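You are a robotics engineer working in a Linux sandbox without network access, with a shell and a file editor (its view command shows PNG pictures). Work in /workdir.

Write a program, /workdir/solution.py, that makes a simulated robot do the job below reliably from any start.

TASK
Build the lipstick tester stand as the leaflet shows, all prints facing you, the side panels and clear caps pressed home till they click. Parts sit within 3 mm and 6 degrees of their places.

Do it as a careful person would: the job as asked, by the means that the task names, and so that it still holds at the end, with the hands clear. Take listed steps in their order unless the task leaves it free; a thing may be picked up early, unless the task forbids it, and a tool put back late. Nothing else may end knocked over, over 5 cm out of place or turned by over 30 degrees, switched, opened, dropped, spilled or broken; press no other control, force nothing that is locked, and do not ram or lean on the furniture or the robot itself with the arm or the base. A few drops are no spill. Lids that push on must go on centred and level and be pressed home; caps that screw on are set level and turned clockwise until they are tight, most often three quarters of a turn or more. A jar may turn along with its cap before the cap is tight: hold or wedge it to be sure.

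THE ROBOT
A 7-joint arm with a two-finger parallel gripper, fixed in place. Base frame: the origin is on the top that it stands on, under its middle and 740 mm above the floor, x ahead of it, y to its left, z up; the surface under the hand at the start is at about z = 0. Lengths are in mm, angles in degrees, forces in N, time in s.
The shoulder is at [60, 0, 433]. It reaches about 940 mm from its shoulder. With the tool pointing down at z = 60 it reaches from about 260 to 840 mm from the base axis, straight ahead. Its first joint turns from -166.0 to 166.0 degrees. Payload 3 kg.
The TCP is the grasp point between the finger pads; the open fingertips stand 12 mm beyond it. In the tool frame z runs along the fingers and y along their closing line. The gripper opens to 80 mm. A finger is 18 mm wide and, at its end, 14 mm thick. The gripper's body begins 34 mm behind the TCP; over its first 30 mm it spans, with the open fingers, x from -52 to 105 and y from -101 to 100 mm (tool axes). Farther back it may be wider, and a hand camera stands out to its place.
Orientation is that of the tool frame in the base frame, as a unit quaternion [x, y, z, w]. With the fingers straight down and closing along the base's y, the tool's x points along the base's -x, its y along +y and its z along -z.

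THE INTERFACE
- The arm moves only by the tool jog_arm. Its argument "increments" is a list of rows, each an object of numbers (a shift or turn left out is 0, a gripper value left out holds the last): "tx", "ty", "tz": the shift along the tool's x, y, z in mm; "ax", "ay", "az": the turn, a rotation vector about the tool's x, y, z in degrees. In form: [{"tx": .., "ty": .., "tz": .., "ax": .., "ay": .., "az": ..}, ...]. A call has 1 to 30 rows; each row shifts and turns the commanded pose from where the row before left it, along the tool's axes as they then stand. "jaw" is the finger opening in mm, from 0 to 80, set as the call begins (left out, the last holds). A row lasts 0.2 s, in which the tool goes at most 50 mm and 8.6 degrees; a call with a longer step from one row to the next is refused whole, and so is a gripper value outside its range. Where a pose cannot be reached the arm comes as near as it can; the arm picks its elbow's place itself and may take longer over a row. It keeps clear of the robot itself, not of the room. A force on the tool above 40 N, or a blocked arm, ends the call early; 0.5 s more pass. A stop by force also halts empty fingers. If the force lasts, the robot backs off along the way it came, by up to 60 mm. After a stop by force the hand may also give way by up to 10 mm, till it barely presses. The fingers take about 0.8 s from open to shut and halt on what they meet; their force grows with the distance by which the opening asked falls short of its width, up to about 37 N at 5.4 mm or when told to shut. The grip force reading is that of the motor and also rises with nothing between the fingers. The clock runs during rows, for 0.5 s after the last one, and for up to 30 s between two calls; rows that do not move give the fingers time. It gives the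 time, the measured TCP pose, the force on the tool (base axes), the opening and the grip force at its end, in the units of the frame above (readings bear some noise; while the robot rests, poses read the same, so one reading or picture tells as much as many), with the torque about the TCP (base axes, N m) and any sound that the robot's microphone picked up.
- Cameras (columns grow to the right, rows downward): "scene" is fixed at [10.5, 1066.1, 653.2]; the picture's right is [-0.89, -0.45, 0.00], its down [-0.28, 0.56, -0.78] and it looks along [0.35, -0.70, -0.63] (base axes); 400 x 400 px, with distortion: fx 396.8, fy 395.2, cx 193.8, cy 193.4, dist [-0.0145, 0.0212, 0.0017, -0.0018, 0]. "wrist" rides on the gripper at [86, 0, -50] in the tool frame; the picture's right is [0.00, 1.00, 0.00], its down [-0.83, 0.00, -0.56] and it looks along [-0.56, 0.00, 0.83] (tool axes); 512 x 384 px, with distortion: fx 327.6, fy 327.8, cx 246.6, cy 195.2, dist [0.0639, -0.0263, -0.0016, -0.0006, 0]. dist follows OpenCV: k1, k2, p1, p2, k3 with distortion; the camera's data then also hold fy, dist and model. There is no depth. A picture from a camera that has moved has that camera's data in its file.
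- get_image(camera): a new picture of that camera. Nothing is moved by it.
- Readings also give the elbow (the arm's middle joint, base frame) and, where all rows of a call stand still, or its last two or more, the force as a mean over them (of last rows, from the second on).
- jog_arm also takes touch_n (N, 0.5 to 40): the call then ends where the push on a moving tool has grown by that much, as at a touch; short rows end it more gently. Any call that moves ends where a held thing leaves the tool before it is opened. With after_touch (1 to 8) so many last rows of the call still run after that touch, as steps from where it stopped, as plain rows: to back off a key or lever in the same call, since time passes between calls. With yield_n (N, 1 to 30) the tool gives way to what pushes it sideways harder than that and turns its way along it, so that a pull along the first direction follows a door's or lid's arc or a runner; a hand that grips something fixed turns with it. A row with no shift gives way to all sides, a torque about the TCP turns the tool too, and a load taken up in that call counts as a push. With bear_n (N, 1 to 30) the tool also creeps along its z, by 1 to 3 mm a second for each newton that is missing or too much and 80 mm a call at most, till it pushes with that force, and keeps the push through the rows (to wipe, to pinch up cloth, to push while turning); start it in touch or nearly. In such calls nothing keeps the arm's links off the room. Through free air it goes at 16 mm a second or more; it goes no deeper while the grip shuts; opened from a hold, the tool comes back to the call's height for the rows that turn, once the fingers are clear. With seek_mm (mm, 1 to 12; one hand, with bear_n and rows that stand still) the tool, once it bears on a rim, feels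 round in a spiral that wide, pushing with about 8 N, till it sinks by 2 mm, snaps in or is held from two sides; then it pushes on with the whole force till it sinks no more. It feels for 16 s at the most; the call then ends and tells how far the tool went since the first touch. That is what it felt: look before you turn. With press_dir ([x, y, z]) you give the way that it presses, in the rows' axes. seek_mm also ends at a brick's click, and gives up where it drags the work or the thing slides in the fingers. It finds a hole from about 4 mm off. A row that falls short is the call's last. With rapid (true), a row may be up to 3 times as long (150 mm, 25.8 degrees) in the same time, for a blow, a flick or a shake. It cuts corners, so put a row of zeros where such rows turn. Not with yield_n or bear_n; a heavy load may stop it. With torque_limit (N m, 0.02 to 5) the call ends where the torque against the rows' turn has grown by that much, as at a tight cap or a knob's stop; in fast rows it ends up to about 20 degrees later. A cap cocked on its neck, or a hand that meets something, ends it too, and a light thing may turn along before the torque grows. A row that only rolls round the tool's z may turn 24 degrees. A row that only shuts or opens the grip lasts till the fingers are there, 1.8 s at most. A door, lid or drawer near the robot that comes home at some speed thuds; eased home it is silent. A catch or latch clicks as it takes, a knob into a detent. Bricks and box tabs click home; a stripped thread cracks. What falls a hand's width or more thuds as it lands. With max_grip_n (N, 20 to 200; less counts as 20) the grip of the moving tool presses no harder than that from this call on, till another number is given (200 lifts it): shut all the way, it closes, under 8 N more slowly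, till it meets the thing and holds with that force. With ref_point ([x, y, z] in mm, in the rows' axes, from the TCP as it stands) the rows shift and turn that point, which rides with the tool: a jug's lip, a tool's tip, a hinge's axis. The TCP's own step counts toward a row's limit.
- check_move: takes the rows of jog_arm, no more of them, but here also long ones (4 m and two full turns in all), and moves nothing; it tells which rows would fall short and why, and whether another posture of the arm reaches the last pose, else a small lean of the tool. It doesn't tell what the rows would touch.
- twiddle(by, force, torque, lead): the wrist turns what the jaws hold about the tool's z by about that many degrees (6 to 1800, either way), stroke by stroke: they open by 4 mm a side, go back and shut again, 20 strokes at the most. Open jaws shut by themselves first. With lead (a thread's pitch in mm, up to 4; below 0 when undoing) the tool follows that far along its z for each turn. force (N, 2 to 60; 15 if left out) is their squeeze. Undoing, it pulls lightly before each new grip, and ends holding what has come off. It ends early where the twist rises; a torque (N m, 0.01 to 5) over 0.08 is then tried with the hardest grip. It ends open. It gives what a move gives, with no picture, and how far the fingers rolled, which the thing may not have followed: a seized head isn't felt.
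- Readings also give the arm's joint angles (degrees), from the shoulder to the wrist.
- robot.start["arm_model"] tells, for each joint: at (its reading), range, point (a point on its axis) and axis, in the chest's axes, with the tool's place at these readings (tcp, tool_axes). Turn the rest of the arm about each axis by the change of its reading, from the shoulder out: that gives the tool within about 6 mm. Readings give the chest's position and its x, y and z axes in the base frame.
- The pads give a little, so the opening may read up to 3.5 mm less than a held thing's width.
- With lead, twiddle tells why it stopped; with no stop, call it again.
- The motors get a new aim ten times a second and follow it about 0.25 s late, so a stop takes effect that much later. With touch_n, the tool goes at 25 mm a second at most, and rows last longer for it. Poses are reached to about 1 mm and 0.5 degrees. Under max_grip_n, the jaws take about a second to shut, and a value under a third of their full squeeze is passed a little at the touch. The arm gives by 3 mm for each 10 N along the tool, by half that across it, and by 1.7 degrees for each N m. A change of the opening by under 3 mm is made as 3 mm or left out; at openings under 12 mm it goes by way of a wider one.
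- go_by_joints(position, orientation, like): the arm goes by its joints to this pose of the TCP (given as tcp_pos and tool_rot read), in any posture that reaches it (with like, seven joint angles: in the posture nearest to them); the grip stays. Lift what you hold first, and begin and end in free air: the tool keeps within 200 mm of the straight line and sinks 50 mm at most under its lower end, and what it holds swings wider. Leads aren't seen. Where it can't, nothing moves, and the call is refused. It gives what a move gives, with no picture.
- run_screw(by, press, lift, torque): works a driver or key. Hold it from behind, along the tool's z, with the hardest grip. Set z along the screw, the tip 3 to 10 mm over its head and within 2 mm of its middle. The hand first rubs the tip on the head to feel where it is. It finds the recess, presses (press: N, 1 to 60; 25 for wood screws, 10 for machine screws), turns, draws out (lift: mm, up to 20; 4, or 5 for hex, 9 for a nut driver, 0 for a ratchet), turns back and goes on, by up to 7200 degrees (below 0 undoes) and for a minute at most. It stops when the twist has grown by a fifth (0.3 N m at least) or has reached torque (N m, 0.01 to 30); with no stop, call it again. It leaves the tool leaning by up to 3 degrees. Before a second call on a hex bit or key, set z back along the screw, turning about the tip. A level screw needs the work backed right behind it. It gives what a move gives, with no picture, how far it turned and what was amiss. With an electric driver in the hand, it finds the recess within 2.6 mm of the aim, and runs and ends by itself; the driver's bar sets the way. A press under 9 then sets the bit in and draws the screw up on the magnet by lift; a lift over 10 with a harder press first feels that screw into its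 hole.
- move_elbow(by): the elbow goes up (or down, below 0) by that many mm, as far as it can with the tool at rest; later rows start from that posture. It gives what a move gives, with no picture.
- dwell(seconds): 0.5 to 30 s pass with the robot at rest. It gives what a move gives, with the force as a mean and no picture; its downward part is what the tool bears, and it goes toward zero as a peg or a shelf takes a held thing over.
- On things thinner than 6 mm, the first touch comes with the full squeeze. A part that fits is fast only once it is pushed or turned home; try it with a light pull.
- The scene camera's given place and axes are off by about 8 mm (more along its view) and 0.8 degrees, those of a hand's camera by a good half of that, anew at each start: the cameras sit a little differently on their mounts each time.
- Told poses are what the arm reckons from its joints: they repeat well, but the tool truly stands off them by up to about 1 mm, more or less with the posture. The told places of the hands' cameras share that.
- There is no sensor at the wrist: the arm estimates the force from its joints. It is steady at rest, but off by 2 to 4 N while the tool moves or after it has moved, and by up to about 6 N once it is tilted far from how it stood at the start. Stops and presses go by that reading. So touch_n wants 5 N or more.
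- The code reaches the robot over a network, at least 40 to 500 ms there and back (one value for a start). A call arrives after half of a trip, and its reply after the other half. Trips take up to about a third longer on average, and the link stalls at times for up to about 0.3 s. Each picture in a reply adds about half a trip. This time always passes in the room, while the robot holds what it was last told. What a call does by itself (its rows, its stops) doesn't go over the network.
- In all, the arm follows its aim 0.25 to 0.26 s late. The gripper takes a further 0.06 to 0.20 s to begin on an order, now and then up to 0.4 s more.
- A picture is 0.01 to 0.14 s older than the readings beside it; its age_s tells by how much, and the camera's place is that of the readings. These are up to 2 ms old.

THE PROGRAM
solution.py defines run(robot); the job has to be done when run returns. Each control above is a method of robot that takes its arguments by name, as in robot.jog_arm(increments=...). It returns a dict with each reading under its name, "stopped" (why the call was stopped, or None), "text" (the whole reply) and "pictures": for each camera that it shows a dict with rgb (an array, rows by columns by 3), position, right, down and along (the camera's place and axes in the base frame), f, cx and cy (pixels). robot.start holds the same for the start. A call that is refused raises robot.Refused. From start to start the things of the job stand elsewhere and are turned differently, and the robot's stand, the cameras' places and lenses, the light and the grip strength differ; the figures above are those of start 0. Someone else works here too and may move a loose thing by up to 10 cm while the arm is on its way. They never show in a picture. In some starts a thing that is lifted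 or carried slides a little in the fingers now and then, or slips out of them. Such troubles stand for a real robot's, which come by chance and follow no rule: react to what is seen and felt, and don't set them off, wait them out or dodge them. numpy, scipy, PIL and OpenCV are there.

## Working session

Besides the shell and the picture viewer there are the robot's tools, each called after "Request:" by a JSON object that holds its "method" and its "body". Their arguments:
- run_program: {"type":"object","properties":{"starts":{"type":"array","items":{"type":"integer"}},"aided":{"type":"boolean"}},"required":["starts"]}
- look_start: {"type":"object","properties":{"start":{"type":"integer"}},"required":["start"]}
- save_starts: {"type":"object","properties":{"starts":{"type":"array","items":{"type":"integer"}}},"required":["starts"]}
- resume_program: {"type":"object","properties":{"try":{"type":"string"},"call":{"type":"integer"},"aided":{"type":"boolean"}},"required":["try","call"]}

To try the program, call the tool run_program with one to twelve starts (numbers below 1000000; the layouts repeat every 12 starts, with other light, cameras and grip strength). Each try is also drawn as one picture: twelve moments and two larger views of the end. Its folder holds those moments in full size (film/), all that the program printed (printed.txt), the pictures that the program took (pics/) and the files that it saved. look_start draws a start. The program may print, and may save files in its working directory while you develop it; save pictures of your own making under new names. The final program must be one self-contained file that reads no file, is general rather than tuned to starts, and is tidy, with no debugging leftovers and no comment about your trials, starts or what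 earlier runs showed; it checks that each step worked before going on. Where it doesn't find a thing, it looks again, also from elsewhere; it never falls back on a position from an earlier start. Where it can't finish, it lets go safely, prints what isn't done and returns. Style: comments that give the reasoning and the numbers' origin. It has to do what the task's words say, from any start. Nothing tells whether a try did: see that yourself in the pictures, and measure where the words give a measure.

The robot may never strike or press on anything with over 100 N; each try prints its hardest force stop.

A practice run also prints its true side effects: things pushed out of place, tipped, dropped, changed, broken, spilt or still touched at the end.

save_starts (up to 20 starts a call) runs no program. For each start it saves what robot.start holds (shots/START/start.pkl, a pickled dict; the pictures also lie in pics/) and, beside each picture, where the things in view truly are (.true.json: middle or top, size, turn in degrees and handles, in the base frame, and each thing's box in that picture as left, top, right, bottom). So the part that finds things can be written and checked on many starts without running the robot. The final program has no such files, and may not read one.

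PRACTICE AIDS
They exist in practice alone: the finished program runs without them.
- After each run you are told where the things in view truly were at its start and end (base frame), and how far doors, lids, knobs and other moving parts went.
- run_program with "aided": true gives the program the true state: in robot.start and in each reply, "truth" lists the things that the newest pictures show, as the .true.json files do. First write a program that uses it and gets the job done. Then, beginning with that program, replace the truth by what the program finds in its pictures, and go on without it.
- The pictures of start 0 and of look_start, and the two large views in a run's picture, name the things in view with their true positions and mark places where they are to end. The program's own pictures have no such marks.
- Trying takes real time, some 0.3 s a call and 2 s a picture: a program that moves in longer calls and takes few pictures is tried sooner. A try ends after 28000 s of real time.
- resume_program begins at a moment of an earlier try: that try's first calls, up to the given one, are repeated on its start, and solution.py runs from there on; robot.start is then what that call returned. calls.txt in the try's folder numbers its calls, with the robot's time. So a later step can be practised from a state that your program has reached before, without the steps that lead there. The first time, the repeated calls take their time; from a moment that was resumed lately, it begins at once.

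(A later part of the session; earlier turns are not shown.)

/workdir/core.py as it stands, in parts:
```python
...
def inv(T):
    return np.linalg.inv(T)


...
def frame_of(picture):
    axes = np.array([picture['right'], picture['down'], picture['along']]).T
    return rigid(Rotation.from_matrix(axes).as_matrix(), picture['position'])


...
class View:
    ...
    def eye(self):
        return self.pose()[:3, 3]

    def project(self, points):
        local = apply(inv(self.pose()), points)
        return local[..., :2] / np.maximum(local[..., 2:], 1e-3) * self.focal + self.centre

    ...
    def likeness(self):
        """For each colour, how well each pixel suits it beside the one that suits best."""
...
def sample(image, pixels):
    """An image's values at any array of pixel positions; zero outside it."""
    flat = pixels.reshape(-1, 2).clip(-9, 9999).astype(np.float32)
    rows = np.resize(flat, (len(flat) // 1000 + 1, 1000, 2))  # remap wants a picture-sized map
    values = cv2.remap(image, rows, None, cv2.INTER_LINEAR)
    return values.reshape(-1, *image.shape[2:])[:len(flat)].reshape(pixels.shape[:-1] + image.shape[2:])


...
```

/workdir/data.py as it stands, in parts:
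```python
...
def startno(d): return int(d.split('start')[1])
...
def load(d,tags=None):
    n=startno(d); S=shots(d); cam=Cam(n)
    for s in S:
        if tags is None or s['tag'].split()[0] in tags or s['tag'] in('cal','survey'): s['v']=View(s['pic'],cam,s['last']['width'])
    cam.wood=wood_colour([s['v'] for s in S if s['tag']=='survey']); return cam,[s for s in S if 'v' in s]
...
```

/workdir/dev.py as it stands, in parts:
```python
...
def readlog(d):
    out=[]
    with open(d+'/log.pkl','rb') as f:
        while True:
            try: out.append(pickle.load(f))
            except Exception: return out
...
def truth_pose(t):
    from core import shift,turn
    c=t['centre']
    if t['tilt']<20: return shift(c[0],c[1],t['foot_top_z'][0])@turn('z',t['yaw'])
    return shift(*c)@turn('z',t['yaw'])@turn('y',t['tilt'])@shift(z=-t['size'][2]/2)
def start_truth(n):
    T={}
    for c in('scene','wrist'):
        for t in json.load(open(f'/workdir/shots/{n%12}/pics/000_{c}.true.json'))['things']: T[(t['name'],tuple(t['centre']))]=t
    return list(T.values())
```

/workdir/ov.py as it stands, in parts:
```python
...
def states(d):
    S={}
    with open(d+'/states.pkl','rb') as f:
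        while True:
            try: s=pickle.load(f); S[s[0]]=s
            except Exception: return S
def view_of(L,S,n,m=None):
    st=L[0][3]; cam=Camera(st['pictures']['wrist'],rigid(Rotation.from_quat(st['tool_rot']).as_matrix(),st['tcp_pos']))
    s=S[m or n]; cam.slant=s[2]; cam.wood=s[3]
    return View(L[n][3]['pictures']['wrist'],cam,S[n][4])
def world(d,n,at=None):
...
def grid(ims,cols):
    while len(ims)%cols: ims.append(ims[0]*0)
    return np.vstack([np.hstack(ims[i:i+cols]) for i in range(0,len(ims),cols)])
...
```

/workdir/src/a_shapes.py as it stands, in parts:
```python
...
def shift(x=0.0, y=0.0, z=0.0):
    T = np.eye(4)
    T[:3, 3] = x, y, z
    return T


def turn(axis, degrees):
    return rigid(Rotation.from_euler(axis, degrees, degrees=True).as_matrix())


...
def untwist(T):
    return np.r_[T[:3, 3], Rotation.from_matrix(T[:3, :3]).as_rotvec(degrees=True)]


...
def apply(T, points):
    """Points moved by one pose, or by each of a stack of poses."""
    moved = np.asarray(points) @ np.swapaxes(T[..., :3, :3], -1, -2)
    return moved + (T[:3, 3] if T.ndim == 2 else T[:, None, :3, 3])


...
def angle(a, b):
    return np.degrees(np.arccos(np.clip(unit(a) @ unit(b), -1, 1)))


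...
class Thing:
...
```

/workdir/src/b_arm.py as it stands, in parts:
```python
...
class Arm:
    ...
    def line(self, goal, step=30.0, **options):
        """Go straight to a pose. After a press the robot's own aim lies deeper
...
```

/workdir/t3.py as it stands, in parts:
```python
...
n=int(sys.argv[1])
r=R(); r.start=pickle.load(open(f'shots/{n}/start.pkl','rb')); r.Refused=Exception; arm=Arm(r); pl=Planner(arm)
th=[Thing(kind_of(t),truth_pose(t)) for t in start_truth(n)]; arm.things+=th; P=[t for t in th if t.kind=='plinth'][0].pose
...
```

View /workdir/v/a.png

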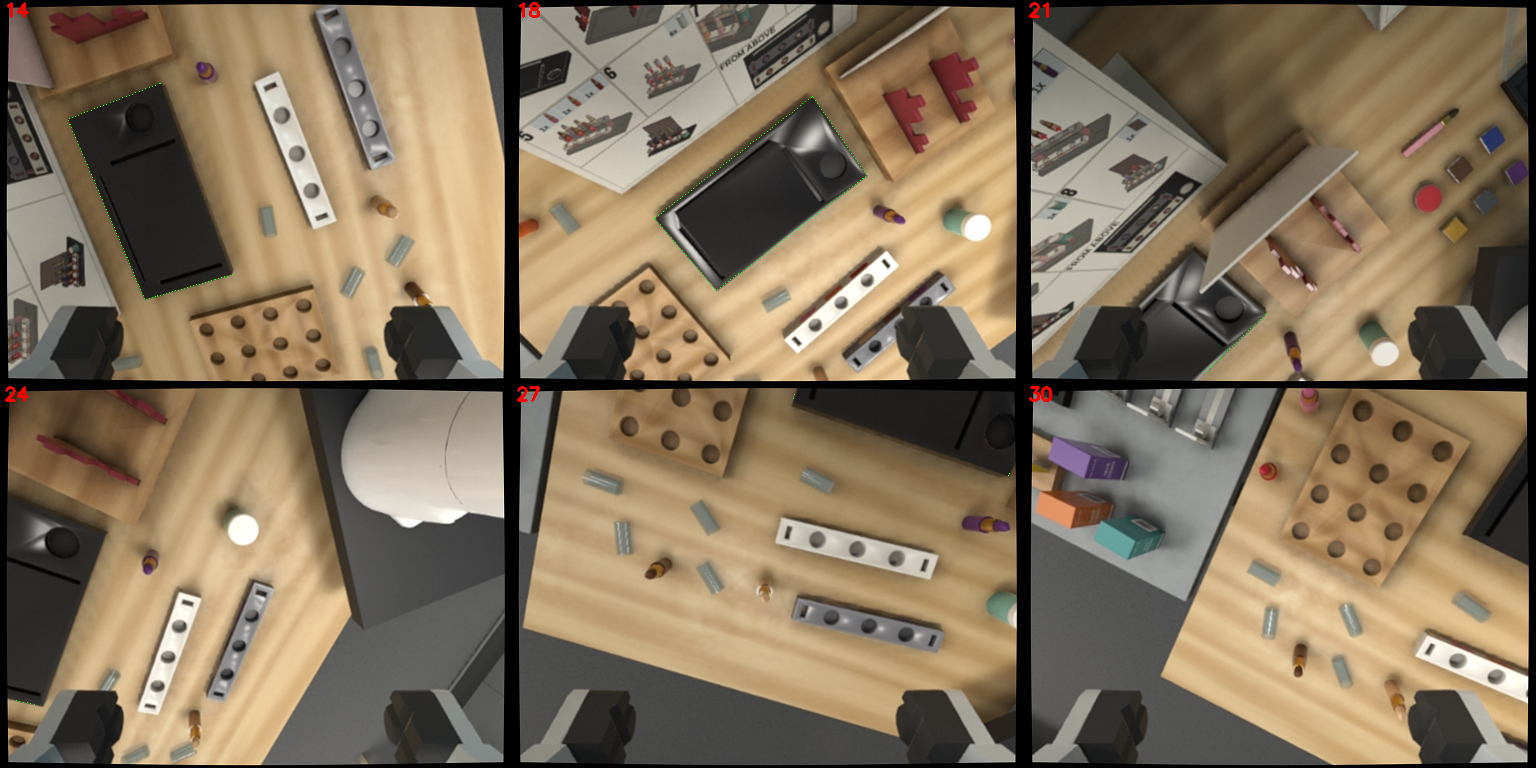

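View /workdir/v/b.png

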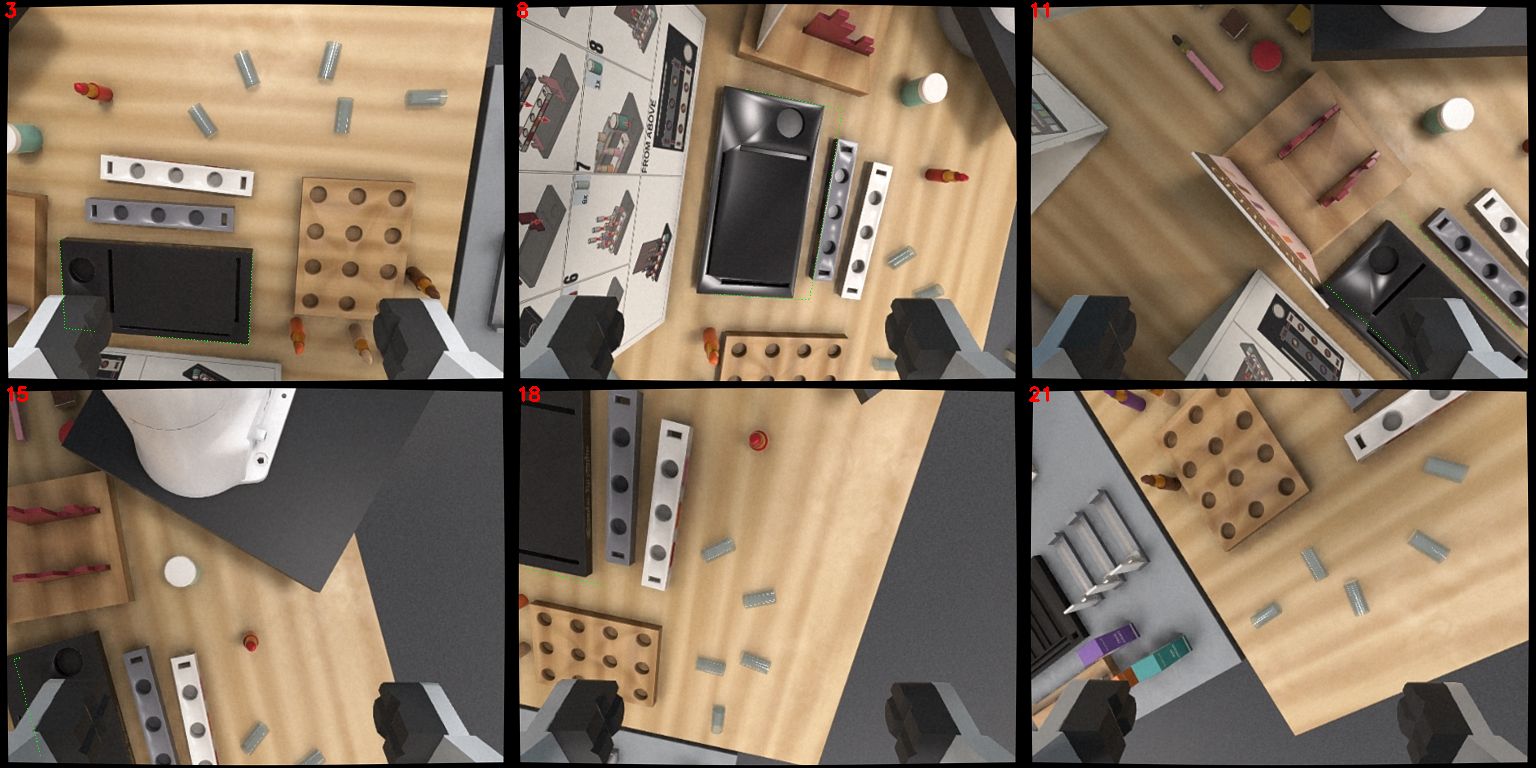

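```bash
cd /workdir && python - <<'E'
import dev,numpy as np
L=dev.readlog('runs/027_start10')
for e in L[64:]:
    if e[1]!='get_image': print(e[0],e[1],{k:np.round(v,1).tolist() if k!='increments' else len(v) for k,v in e[2].items()}); print('   ',e[3].get('text','')[:900].replace('\n',' | '))
E
cat runs/027_start10/refused.txt; python ov.py runs/027_start10 11:50 21:50 24:50 28:50 63 66 && cp v/ov.png v/a.png; grep -n "V[0-9]" runs/027_start8/trace.txt | sed -n 8,9p;  python ov.py runs/027_start8 10:60 13:60 25:60 27:60 30:60 68 && cp v/ov.png v/b.png; ls runs/027_start10/film
```

```text
64 go_by_joints {'position': [727.6, -79.5, 272.7], 'like': [-12.3, 50.3, 0.0, 64.2, 17.8, 92.3, 39.2], 'orientation': [0.4, 0.9, 0.1, -0.3]}
    time: 131.2 | tcp_pos: [727.5, -78.6, 272.6] | tool_rot: [0.445, 0.853, 0.092, -0.257] | ft_force: [-0.4, 3.0, 0.5] | torque: [-0.32, -0.06, 0.22] | width: 80.1 | finger_force: 0.1 | joint angles: [-11.9, 50.1, -0.4, 64.4, 17.9, 92.1, 39.3] | elbow: [348.9, -61.1, 572.8] | chest position: [0.1, -0.0, 433.2] | chest axes: [[1.0, 0.0, 0.0], [0.0, 1.0, 0.0], [0.0, 0.0, 1.0]]
65 jog_arm {'increments': 1}
    time: 132.9 | tcp_pos: [727.6, -80.4, 272.8] | tool_rot: [0.444, 0.853, 0.096, -0.257] | ft_force: [-0.1, 2.3, -0.6] | torque: [-0.26, -0.05, 0.04] | width: 80.1 | finger_force: 0.1 | joint angles: [-12.2, 50.3, -0.3, 64.0, 18.1, 92.4, 38.9] | elbow: [349.0, -62.9, 571.1] | joints allow a turn about the tool's z of: [80.0, -270.0] | chest position: [0.1, -0.0, 433.2] | chest axes: [[1.0, 0.0, 0.0], [0.0, 1.0, 0.0], [0.0, 0.0, 1.0]]
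67 go_by_joints {'position': [556.9, -270.7, 284.5], 'like': [-31.3, 28.9, -0.1, 97.7, 8.5, 81.2, 19.4], 'orientation': [0.4, 0.9, 0.1, -0.2]}
    time: 137.2 | tcp_pos: [717.8, -99.3, 274.4] | tool_rot: [0.444, 0.853, 0.097, -0.256] | ft_force: [0.4, 0.5, -1.5] | torque: [0.02, 0.19, 0.1] | width: 80.1 | finger_force: 0.1 | joint angles: [-13.4, 48.7, -0.9, 66.6, 17.8, 91.9, 37.1] | elbow: [344.0, -69.0, 580.1] | the wrist leant on something, up to 38 N | chest position: [0.1, -0.0, 433.2] | chest axes: [[1.0, 0.0, 0.0], [0.0, 1.0, 0.0], [0.0, 0.0, 1.0]] | stops so far: 1 | stopped: the arm was blocked; the commanded pose is now the measured one
11:  30    41    8  search panel [V10 V13 V16 V20 V22 V25] arr -> [panel(365.5 -47.9 16.0 y-139.0) 0.36]
12:  30    41    9  search panel [V10 V13 V16 V20 V22 V25] arr -> [panel(305.6 -100.6 16.0 y-138.8) 0.36]
00_0s.png
01_14s.png
02_20s.png
03_33s.png
04_45s.png
05_51s.png
06_64s.png
07_71s.png
08_107s.png
09_121s.png
10_128s.png
11_137s.pngTraceback (most recent call last):
  File "/workdir/ov.py", line 43, in <module>
    v=view_of(L,S,n,m); T=[Thing(k,p) for k,p in S[m][1]]+([Thing(*S[n][5])] if S[n][5] else [])
  File "/workdir/ov.py", line 13, in view_of
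    return View(L[n][3]['pictures']['wrist'],cam,S[n][4])
                ~~~~~~~~~~~~~~~~~~~^^^^^^^^^
KeyError: 'wrist'
Traceback (most recent call last):
  File "/workdir/ov.py", line 43, in <module>
    v=view_of(L,S,n,m); T=[Thing(k,p) for k,p in S[m][1]]+([Thing(*S[n][5])] if S[n][5] else [])
  File "/workdir/ov.py", line 13, in view_of
    return View(L[n][3]['pictures']['wrist'],cam,S[n][4])
                ~~~~~~~~~~~~~~~~~~~^^^^^^^^^
KeyError: 'wrist'
```

View /workdir/v/a.png

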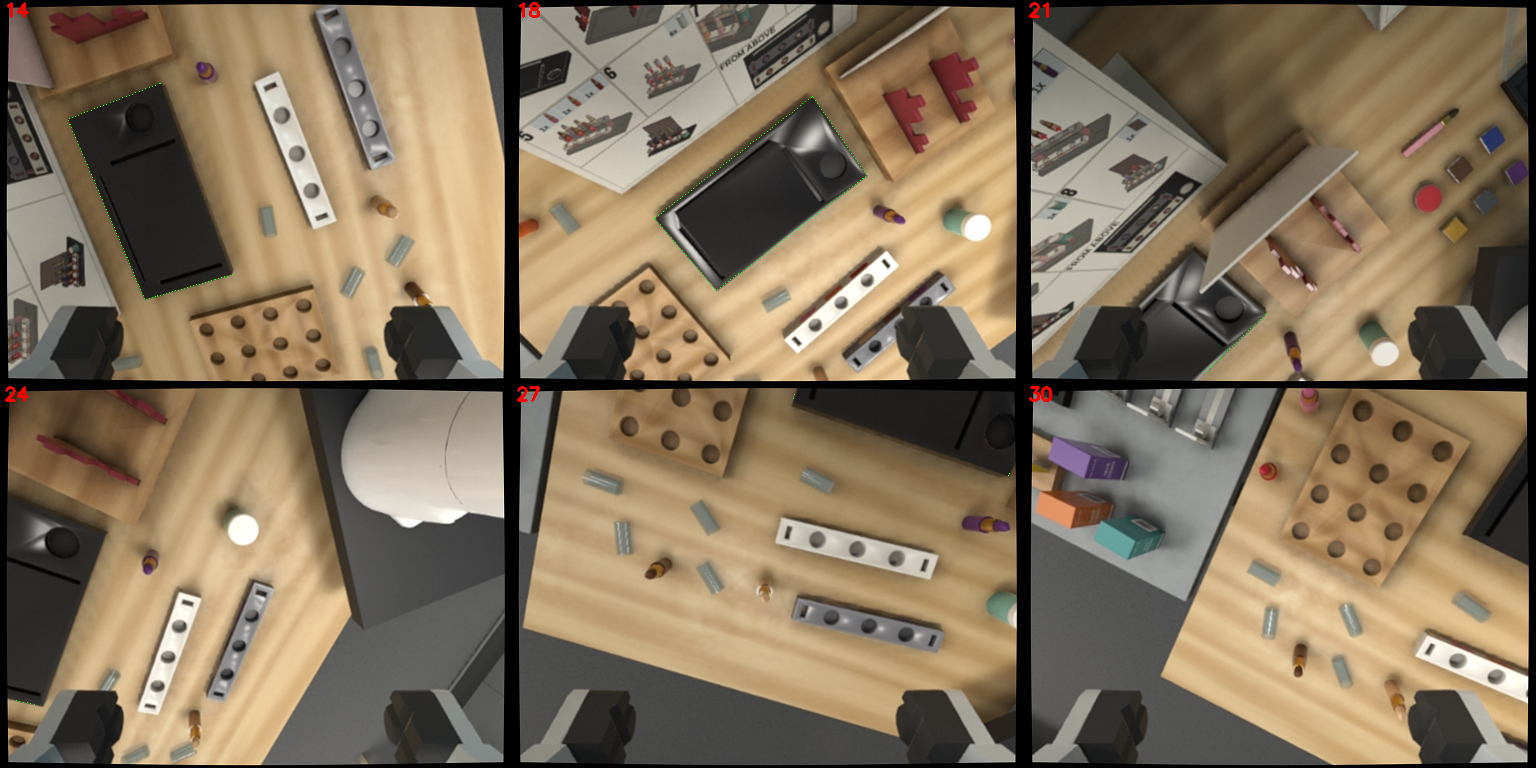

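View /workdir/runs/027_start10/film.png

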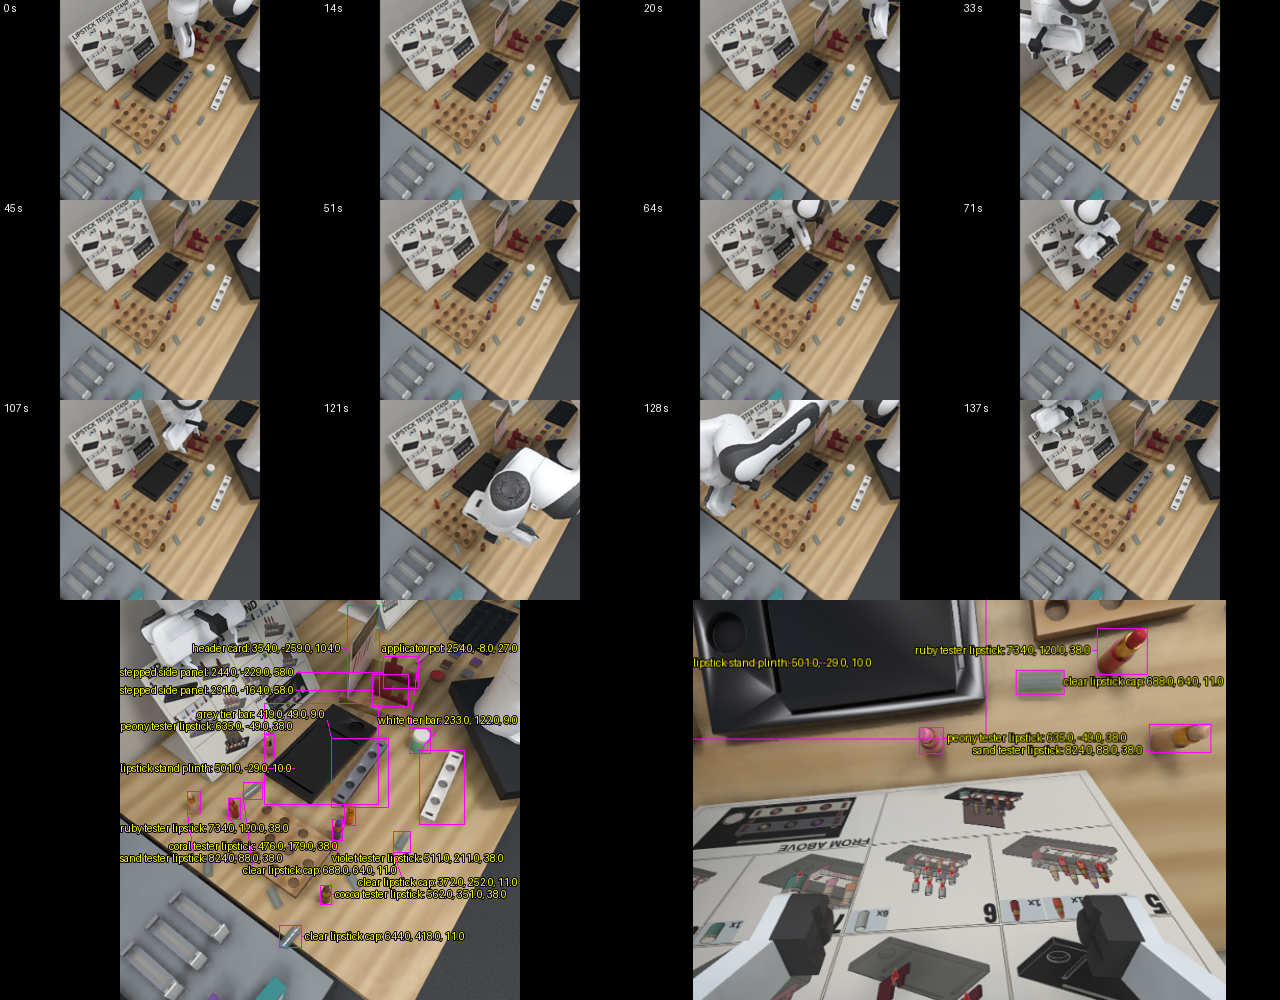

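```bash
cd /workdir && cat > t21.py <<'E'
from ov import *
import json,glob
# top views of the scene pictures, in the plinth's true frame
ims=[]
for n in range(12):
    st=pickle.load(open(f'shots/{n}/start.pkl','rb')); p=st['pictures']['scene']
    T=[t for t in dev.start_truth(n) if 'plinth' in t['name']][0]; P=dev.truth_pose(T)
    if P[:2,1]@P[:2,3]<0: P=P@turn('z',180)
    g=np.stack(np.meshgrid(np.arange(-650,550,3.),np.arange(600,-500,-3.),[0]),-1)[:,:,0]
    F=frame_of(p); l=apply(inv(F),apply(P,g)); K=np.array([[p['f'],0,p['cx']],[0,p['fy'],p['cy']],[0,0,1]])
    px=cv2.projectPoints(l.reshape(-1,3),np.zeros(3),np.zeros(3),K,np.array(p['dist']))[0].reshape(*g.shape[:2],2)
    im=sample(p['rgb'].astype(np.float32),px).astype(np.uint8).copy()
    to=lambda x,y:(int((x+650)/3),int((600-y)/3))
    for y in(300,400,500): cv2.line(im,to(-650,y),to(550,y),(0,255,0),1)
    try:
        w=pickle.load(open(f'runs/027_start{n}/world.pkl','rb')); h=apply(inv(P),np.c_[w['table'],0*w['table'][:,0]])
        cv2.polylines(im,[np.array([to(*a[:2]) for a in h])],True,(255,0,0))
        for k,pose,*_ in w['things']:
            if k=='leaflet': print(n,untwist(inv(P)@pose).round(1),apply(inv(P),np.zeros(3)).round())
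    except Exception as e: print(e)
    cv2.putText(im,str(n),(4,16),0,0.6,(255,0,0),2); ims.append(im)
cv2.imwrite('v/a.png',grid(ims,4)[...,::-1])
E
python t21.py
```

```text
0 [ 60.5 140.1   6.3 -30.1   0.7  -1.9] [ 347. -381.    0.]
1 [ 3.160e+01  1.507e+02  5.800e+00 -2.980e+01 -1.000e-01 -2.000e-01] [ 446. -381.    0.]
2 [-43.3 114.2   1.3 -26.1  -1.8   7.8] [ 521. -305.    0.]
3 [-17.7 130.    5.3 -29.4  -0.8   2.4] [ 349. -391.    0.]
4 [ 2.080e+01  1.771e+02  2.000e+00 -2.680e+01  1.000e-01 -2.000e-01] [ 429. -389.    0.]
5 [-35.1 106.5   7.5 -31.   -0.9   3. ] [ 370. -384.    0.]
6 [ 44.8 163.1  -0.  -25.    0.5  -2.4] [ 377. -330.    0.]
7 [124.6 111.1  -3.2 -22.   -0.5   3.1] [ 334. -370.    0.]
8 [-27.3 157.7   5.1 -29.2   1.8  -7.2] [ 429. -386.    0.]
9 [-26.9 149.4   8.6 -31.8   0.   -0.4] [ 447. -331.    0.]
10 [-30.1 149.3   5.4 -29.5   0.3  -1.4] [ 347. -363.    0.]
11 [-82.1 144.7   6.2 -30.1  -0.5   1.2] [ 328. -383.    0.]
```

View /workdir/v/a.png

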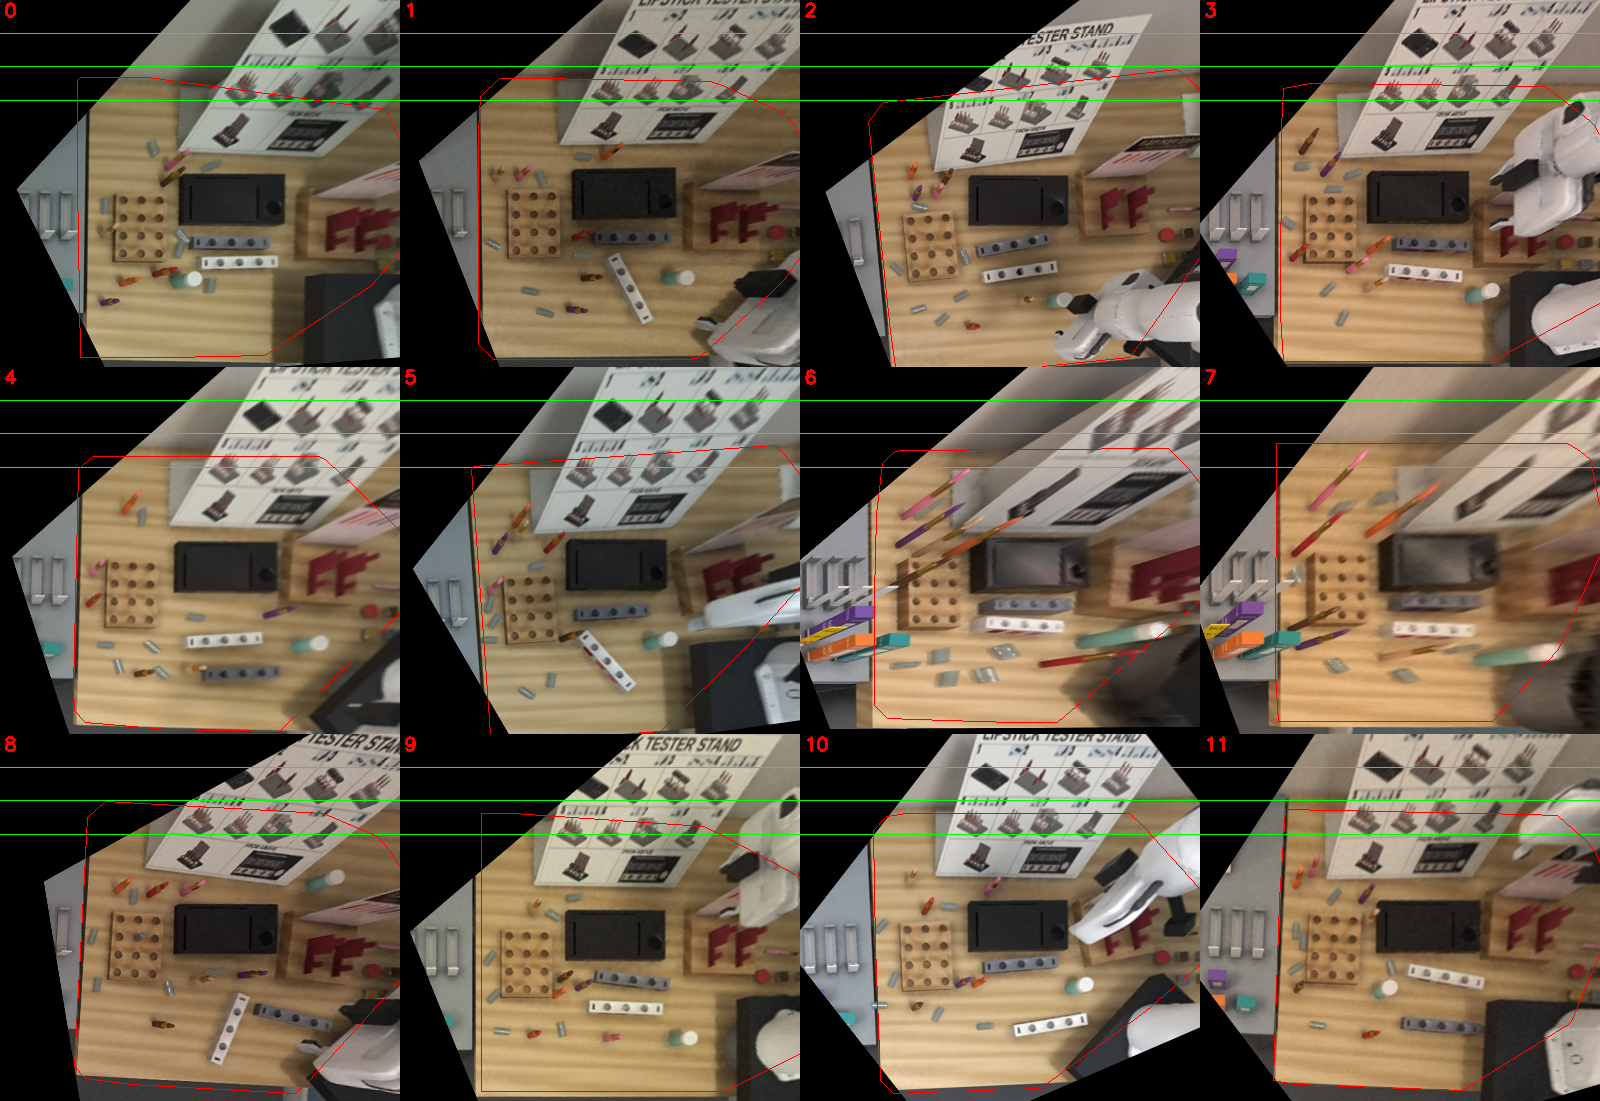

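```bash
cd /workdir && cat > t22.py <<'E'
from ov import *
# crops round a true place in all views up to n
d,n=sys.argv[1],int(sys.argv[2]); p=np.array(list(map(float,sys.argv[3:6])))
L=dev.readlog(d); S=states(d); ims=[]
for k in S:
    if k<=n:
        v=view_of(L,S,k,max(x for x in S if x<=n)); u=v.project(p)
        if 10<u[0]<500 and 10<u[1]<374:
            g=np.stack(np.meshgrid(np.arange(-40,40,.4)+u[0],np.arange(-40,40,.4)+u[1]),-1)
            im=sample(v.rgb,g).astype(np.uint8).copy(); cv2.putText(im,str(k),(4,16),0,0.6,(255,0,0),2)
            lk=np.dstack([sample(v.likeness[c],g) for c in sys.argv[6:9]])*255
            ims.append(np.vstack([im,lk.astype(np.uint8)]))
cv2.imwrite('v/ov.png',grid(ims,min(8,len(ims)))[...,::-1])
E
python t22.py runs/027_start10 66 635 -49 38 peony gold clear; cp v/ov.png v/a.png;  python t22.py runs/027_start8 70 735 74 38 peony gold clear; cp v/ov.png v/b.png; python t22.py runs/027_start8 90 730 271 27 hole grey clear; cp v/ov.png v/c.png; python - <<'E'
import cv2,numpy as np
a=[cv2.imread(f'/workdir/v/{x}.png') for x in 'abc']; w=max(i.shape[1] for i in a)
cv2.imwrite('/workdir/v/d.png',np.vstack([np.pad(i,((0,0),(0,w-i.shape[1]),(0,0))) for i in a]))
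E
```

```text
(no output)
```

View /workdir/v/d.png

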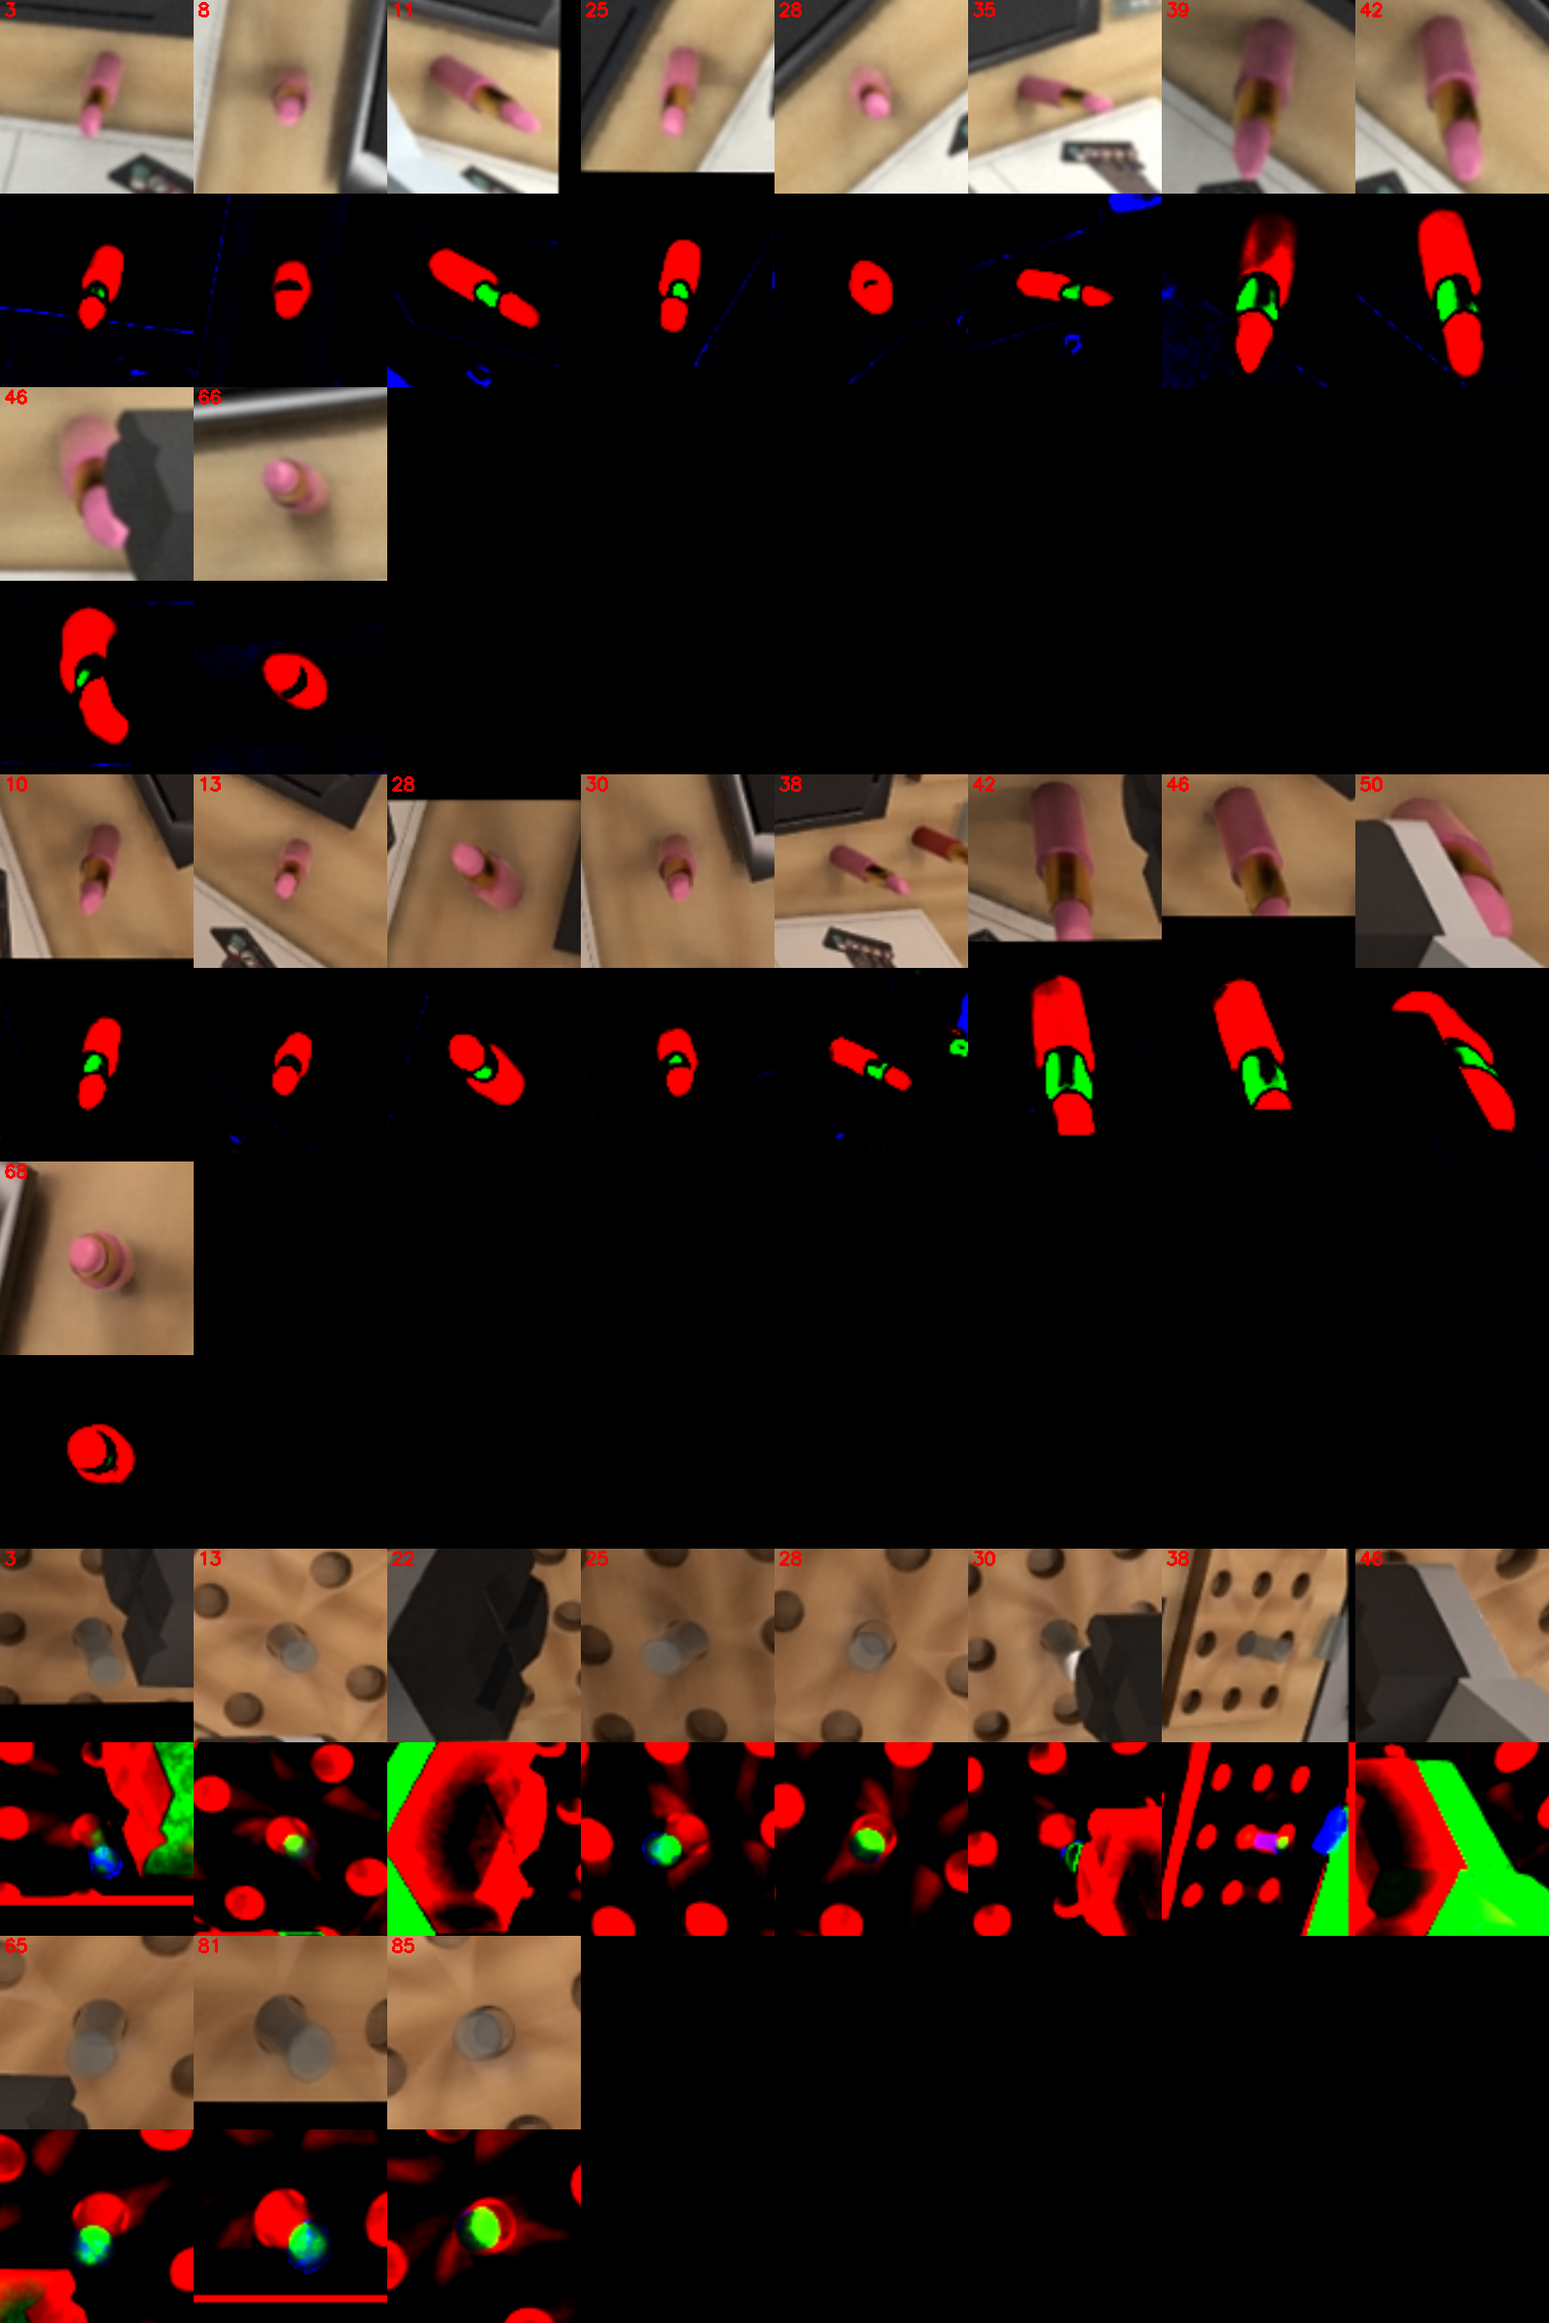

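```bash
cd /workdir && cat t16.py; cat > t23.py <<'E'
from ov import *
import data
def show(v,name):
    cap=Thing('cap',shift(730,271,5))
    out=[]
    for z in (24,32,40,48):
        p=np.array([[730+a,271+b,z] for a in(-3,0,3) for b in(-3,0,3)]); u=v.project(p)
        if sample(v.clear,u).min()<0.99: return
        out.append(np.median(sample(np.dstack(v.tones),u),0).round(2))
    print(name,round(angle(v.eye()-[730,271,30],Z)),*out)
d='runs/027_start8'; L=dev.readlog(d); S=states(d)
for k in S: show(view_of(L,S,k,max(S)),k)
for d in data.RUNS:
    if data.startno(d)==20:
        cam,Sh=data.load(d)
        for s in Sh[:25]: show(s['v'],s['tag'][:12])
E
python t23.py
```

```text
# offline search test on logged survey views
from ov import *
import time
d=sys.argv[1]; L=dev.readlog(d); S=states(d); ns=[int(x) for x in sys.argv[3].split(',')]; m=int(sys.argv[2])
class R: start=L[0][3]
arm=Arm(R); sc=Scout(arm); V=[view_of(L,S,n,m) for n in ns]
for v in V: v.camera=V[0].camera
sc.camera=V[0].camera; sc.spread_table(V)
sc.plinth=Thing('plinth',[p for k,p in S[m][1] if k=='plinth'][0]); arm.things.append(sc.plinth)
import tracer
for kind in ('leaflet',)+KIT[1:]:
    t0=time.time(); t,share=sc.search(kind,V,sc.rests(kind,False)); print(kind,tracer.fmt(t),round(share,2),round(time.time()-t0,1))
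    if t and share>FOUND: arm.things.append(t)
if len(sys.argv)>4:
    known=[t for t in arm.things if t.kind not in SUPPORTS and t.kind!='sand']
    for p in ((280,711),(246.8,22.9)):
        print([ (int(Matcher('sand',[v],known).score(shift(*p)[None])[0])) for v in V],Matcher('sand',V,known).score(shift(*p)[None]),sc.inland(np.array([p])))
        t=Thing('sand',shift(*p)); print(sc.refine(t,V),t.pose[:2,3])
    ims=[]
    for v in [V[i] for i in (1,5,6)]:
        ims+= [v.rgb.astype(np.uint8),(np.dstack([v.likeness['gold'],v.likeness['sand'],v.likeness['cocoa']])*255).astype(np.uint8)]
    cv2.imwrite('v/ov.png',grid(ims[::2]+ims[1::2],3)[...,::-1])
3 38 [-0.61 -0.23  0.01] [-0.54 -0.23  0.  ] [-0.26 -0.26 -0.02] [-0.23 -0.26 -0.02]
13 19 [-0.35 -0.26  0.  ] [-0.27 -0.27 -0.  ] [-0.26 -0.27 -0.01] [-0.25 -0.26 -0.01]
25 28 [-0.65 -0.18  0.02] [-0.41 -0.28 -0.  ] [-0.31 -0.28 -0.01] [-0.29 -0.27 -0.01]
28 10 [-0.35 -0.29  0.  ] [-0.35 -0.28  0.  ] [-0.34 -0.28  0.  ] [-0.3  -0.26  0.  ]
38 58 [-0.51 -0.19 -0.01] [-0.4  -0.16 -0.02] [-0.38 -0.17 -0.01] [-0.33 -0.26 -0.  ]
65 26 [-0.54 -0.17  0.03] [-0.34 -0.28 -0.  ] [-0.3  -0.28 -0.01] [-0.27 -0.27 -0.02]
81 30 [-0.71 -0.16  0.02] [-0.52 -0.26  0.  ] [-0.3  -0.27 -0.01] [-0.27 -0.26 -0.01]
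85 8 [-0.27 -0.29 -0.  ] [-0.27 -0.29  0.  ] [-0.26 -0.29  0.  ] [-0.25 -0.27  0.  ]
116 71 [-0.4  -0.19 -0.02] [-0.32 -0.2  -0.02] [-0.34 -0.17 -0.02] [-0.27 -0.22  0.07]
survey 49 [-0.3  -0.23 -0.02] [-0.15 -0.19 -0.03] [ 0.02 -0.22 -0.03] [ 0.11 -0.24 -0.03]
survey 36 [-0.38 -0.23 -0.01] [-0.33 -0.24 -0.02] [-0.04 -0.28 -0.03] [-0.   -0.28 -0.03]
survey 9 [-0.19 -0.29 -0.02] [-0.19 -0.28 -0.02] [-0.18 -0.28 -0.02] [-0.14 -0.26 -0.02]
survey 33 [-0.62 -0.15 -0.01] [-0.39 -0.19 -0.02] [-0.13 -0.25 -0.03] [-0.12 -0.24 -0.04]
```

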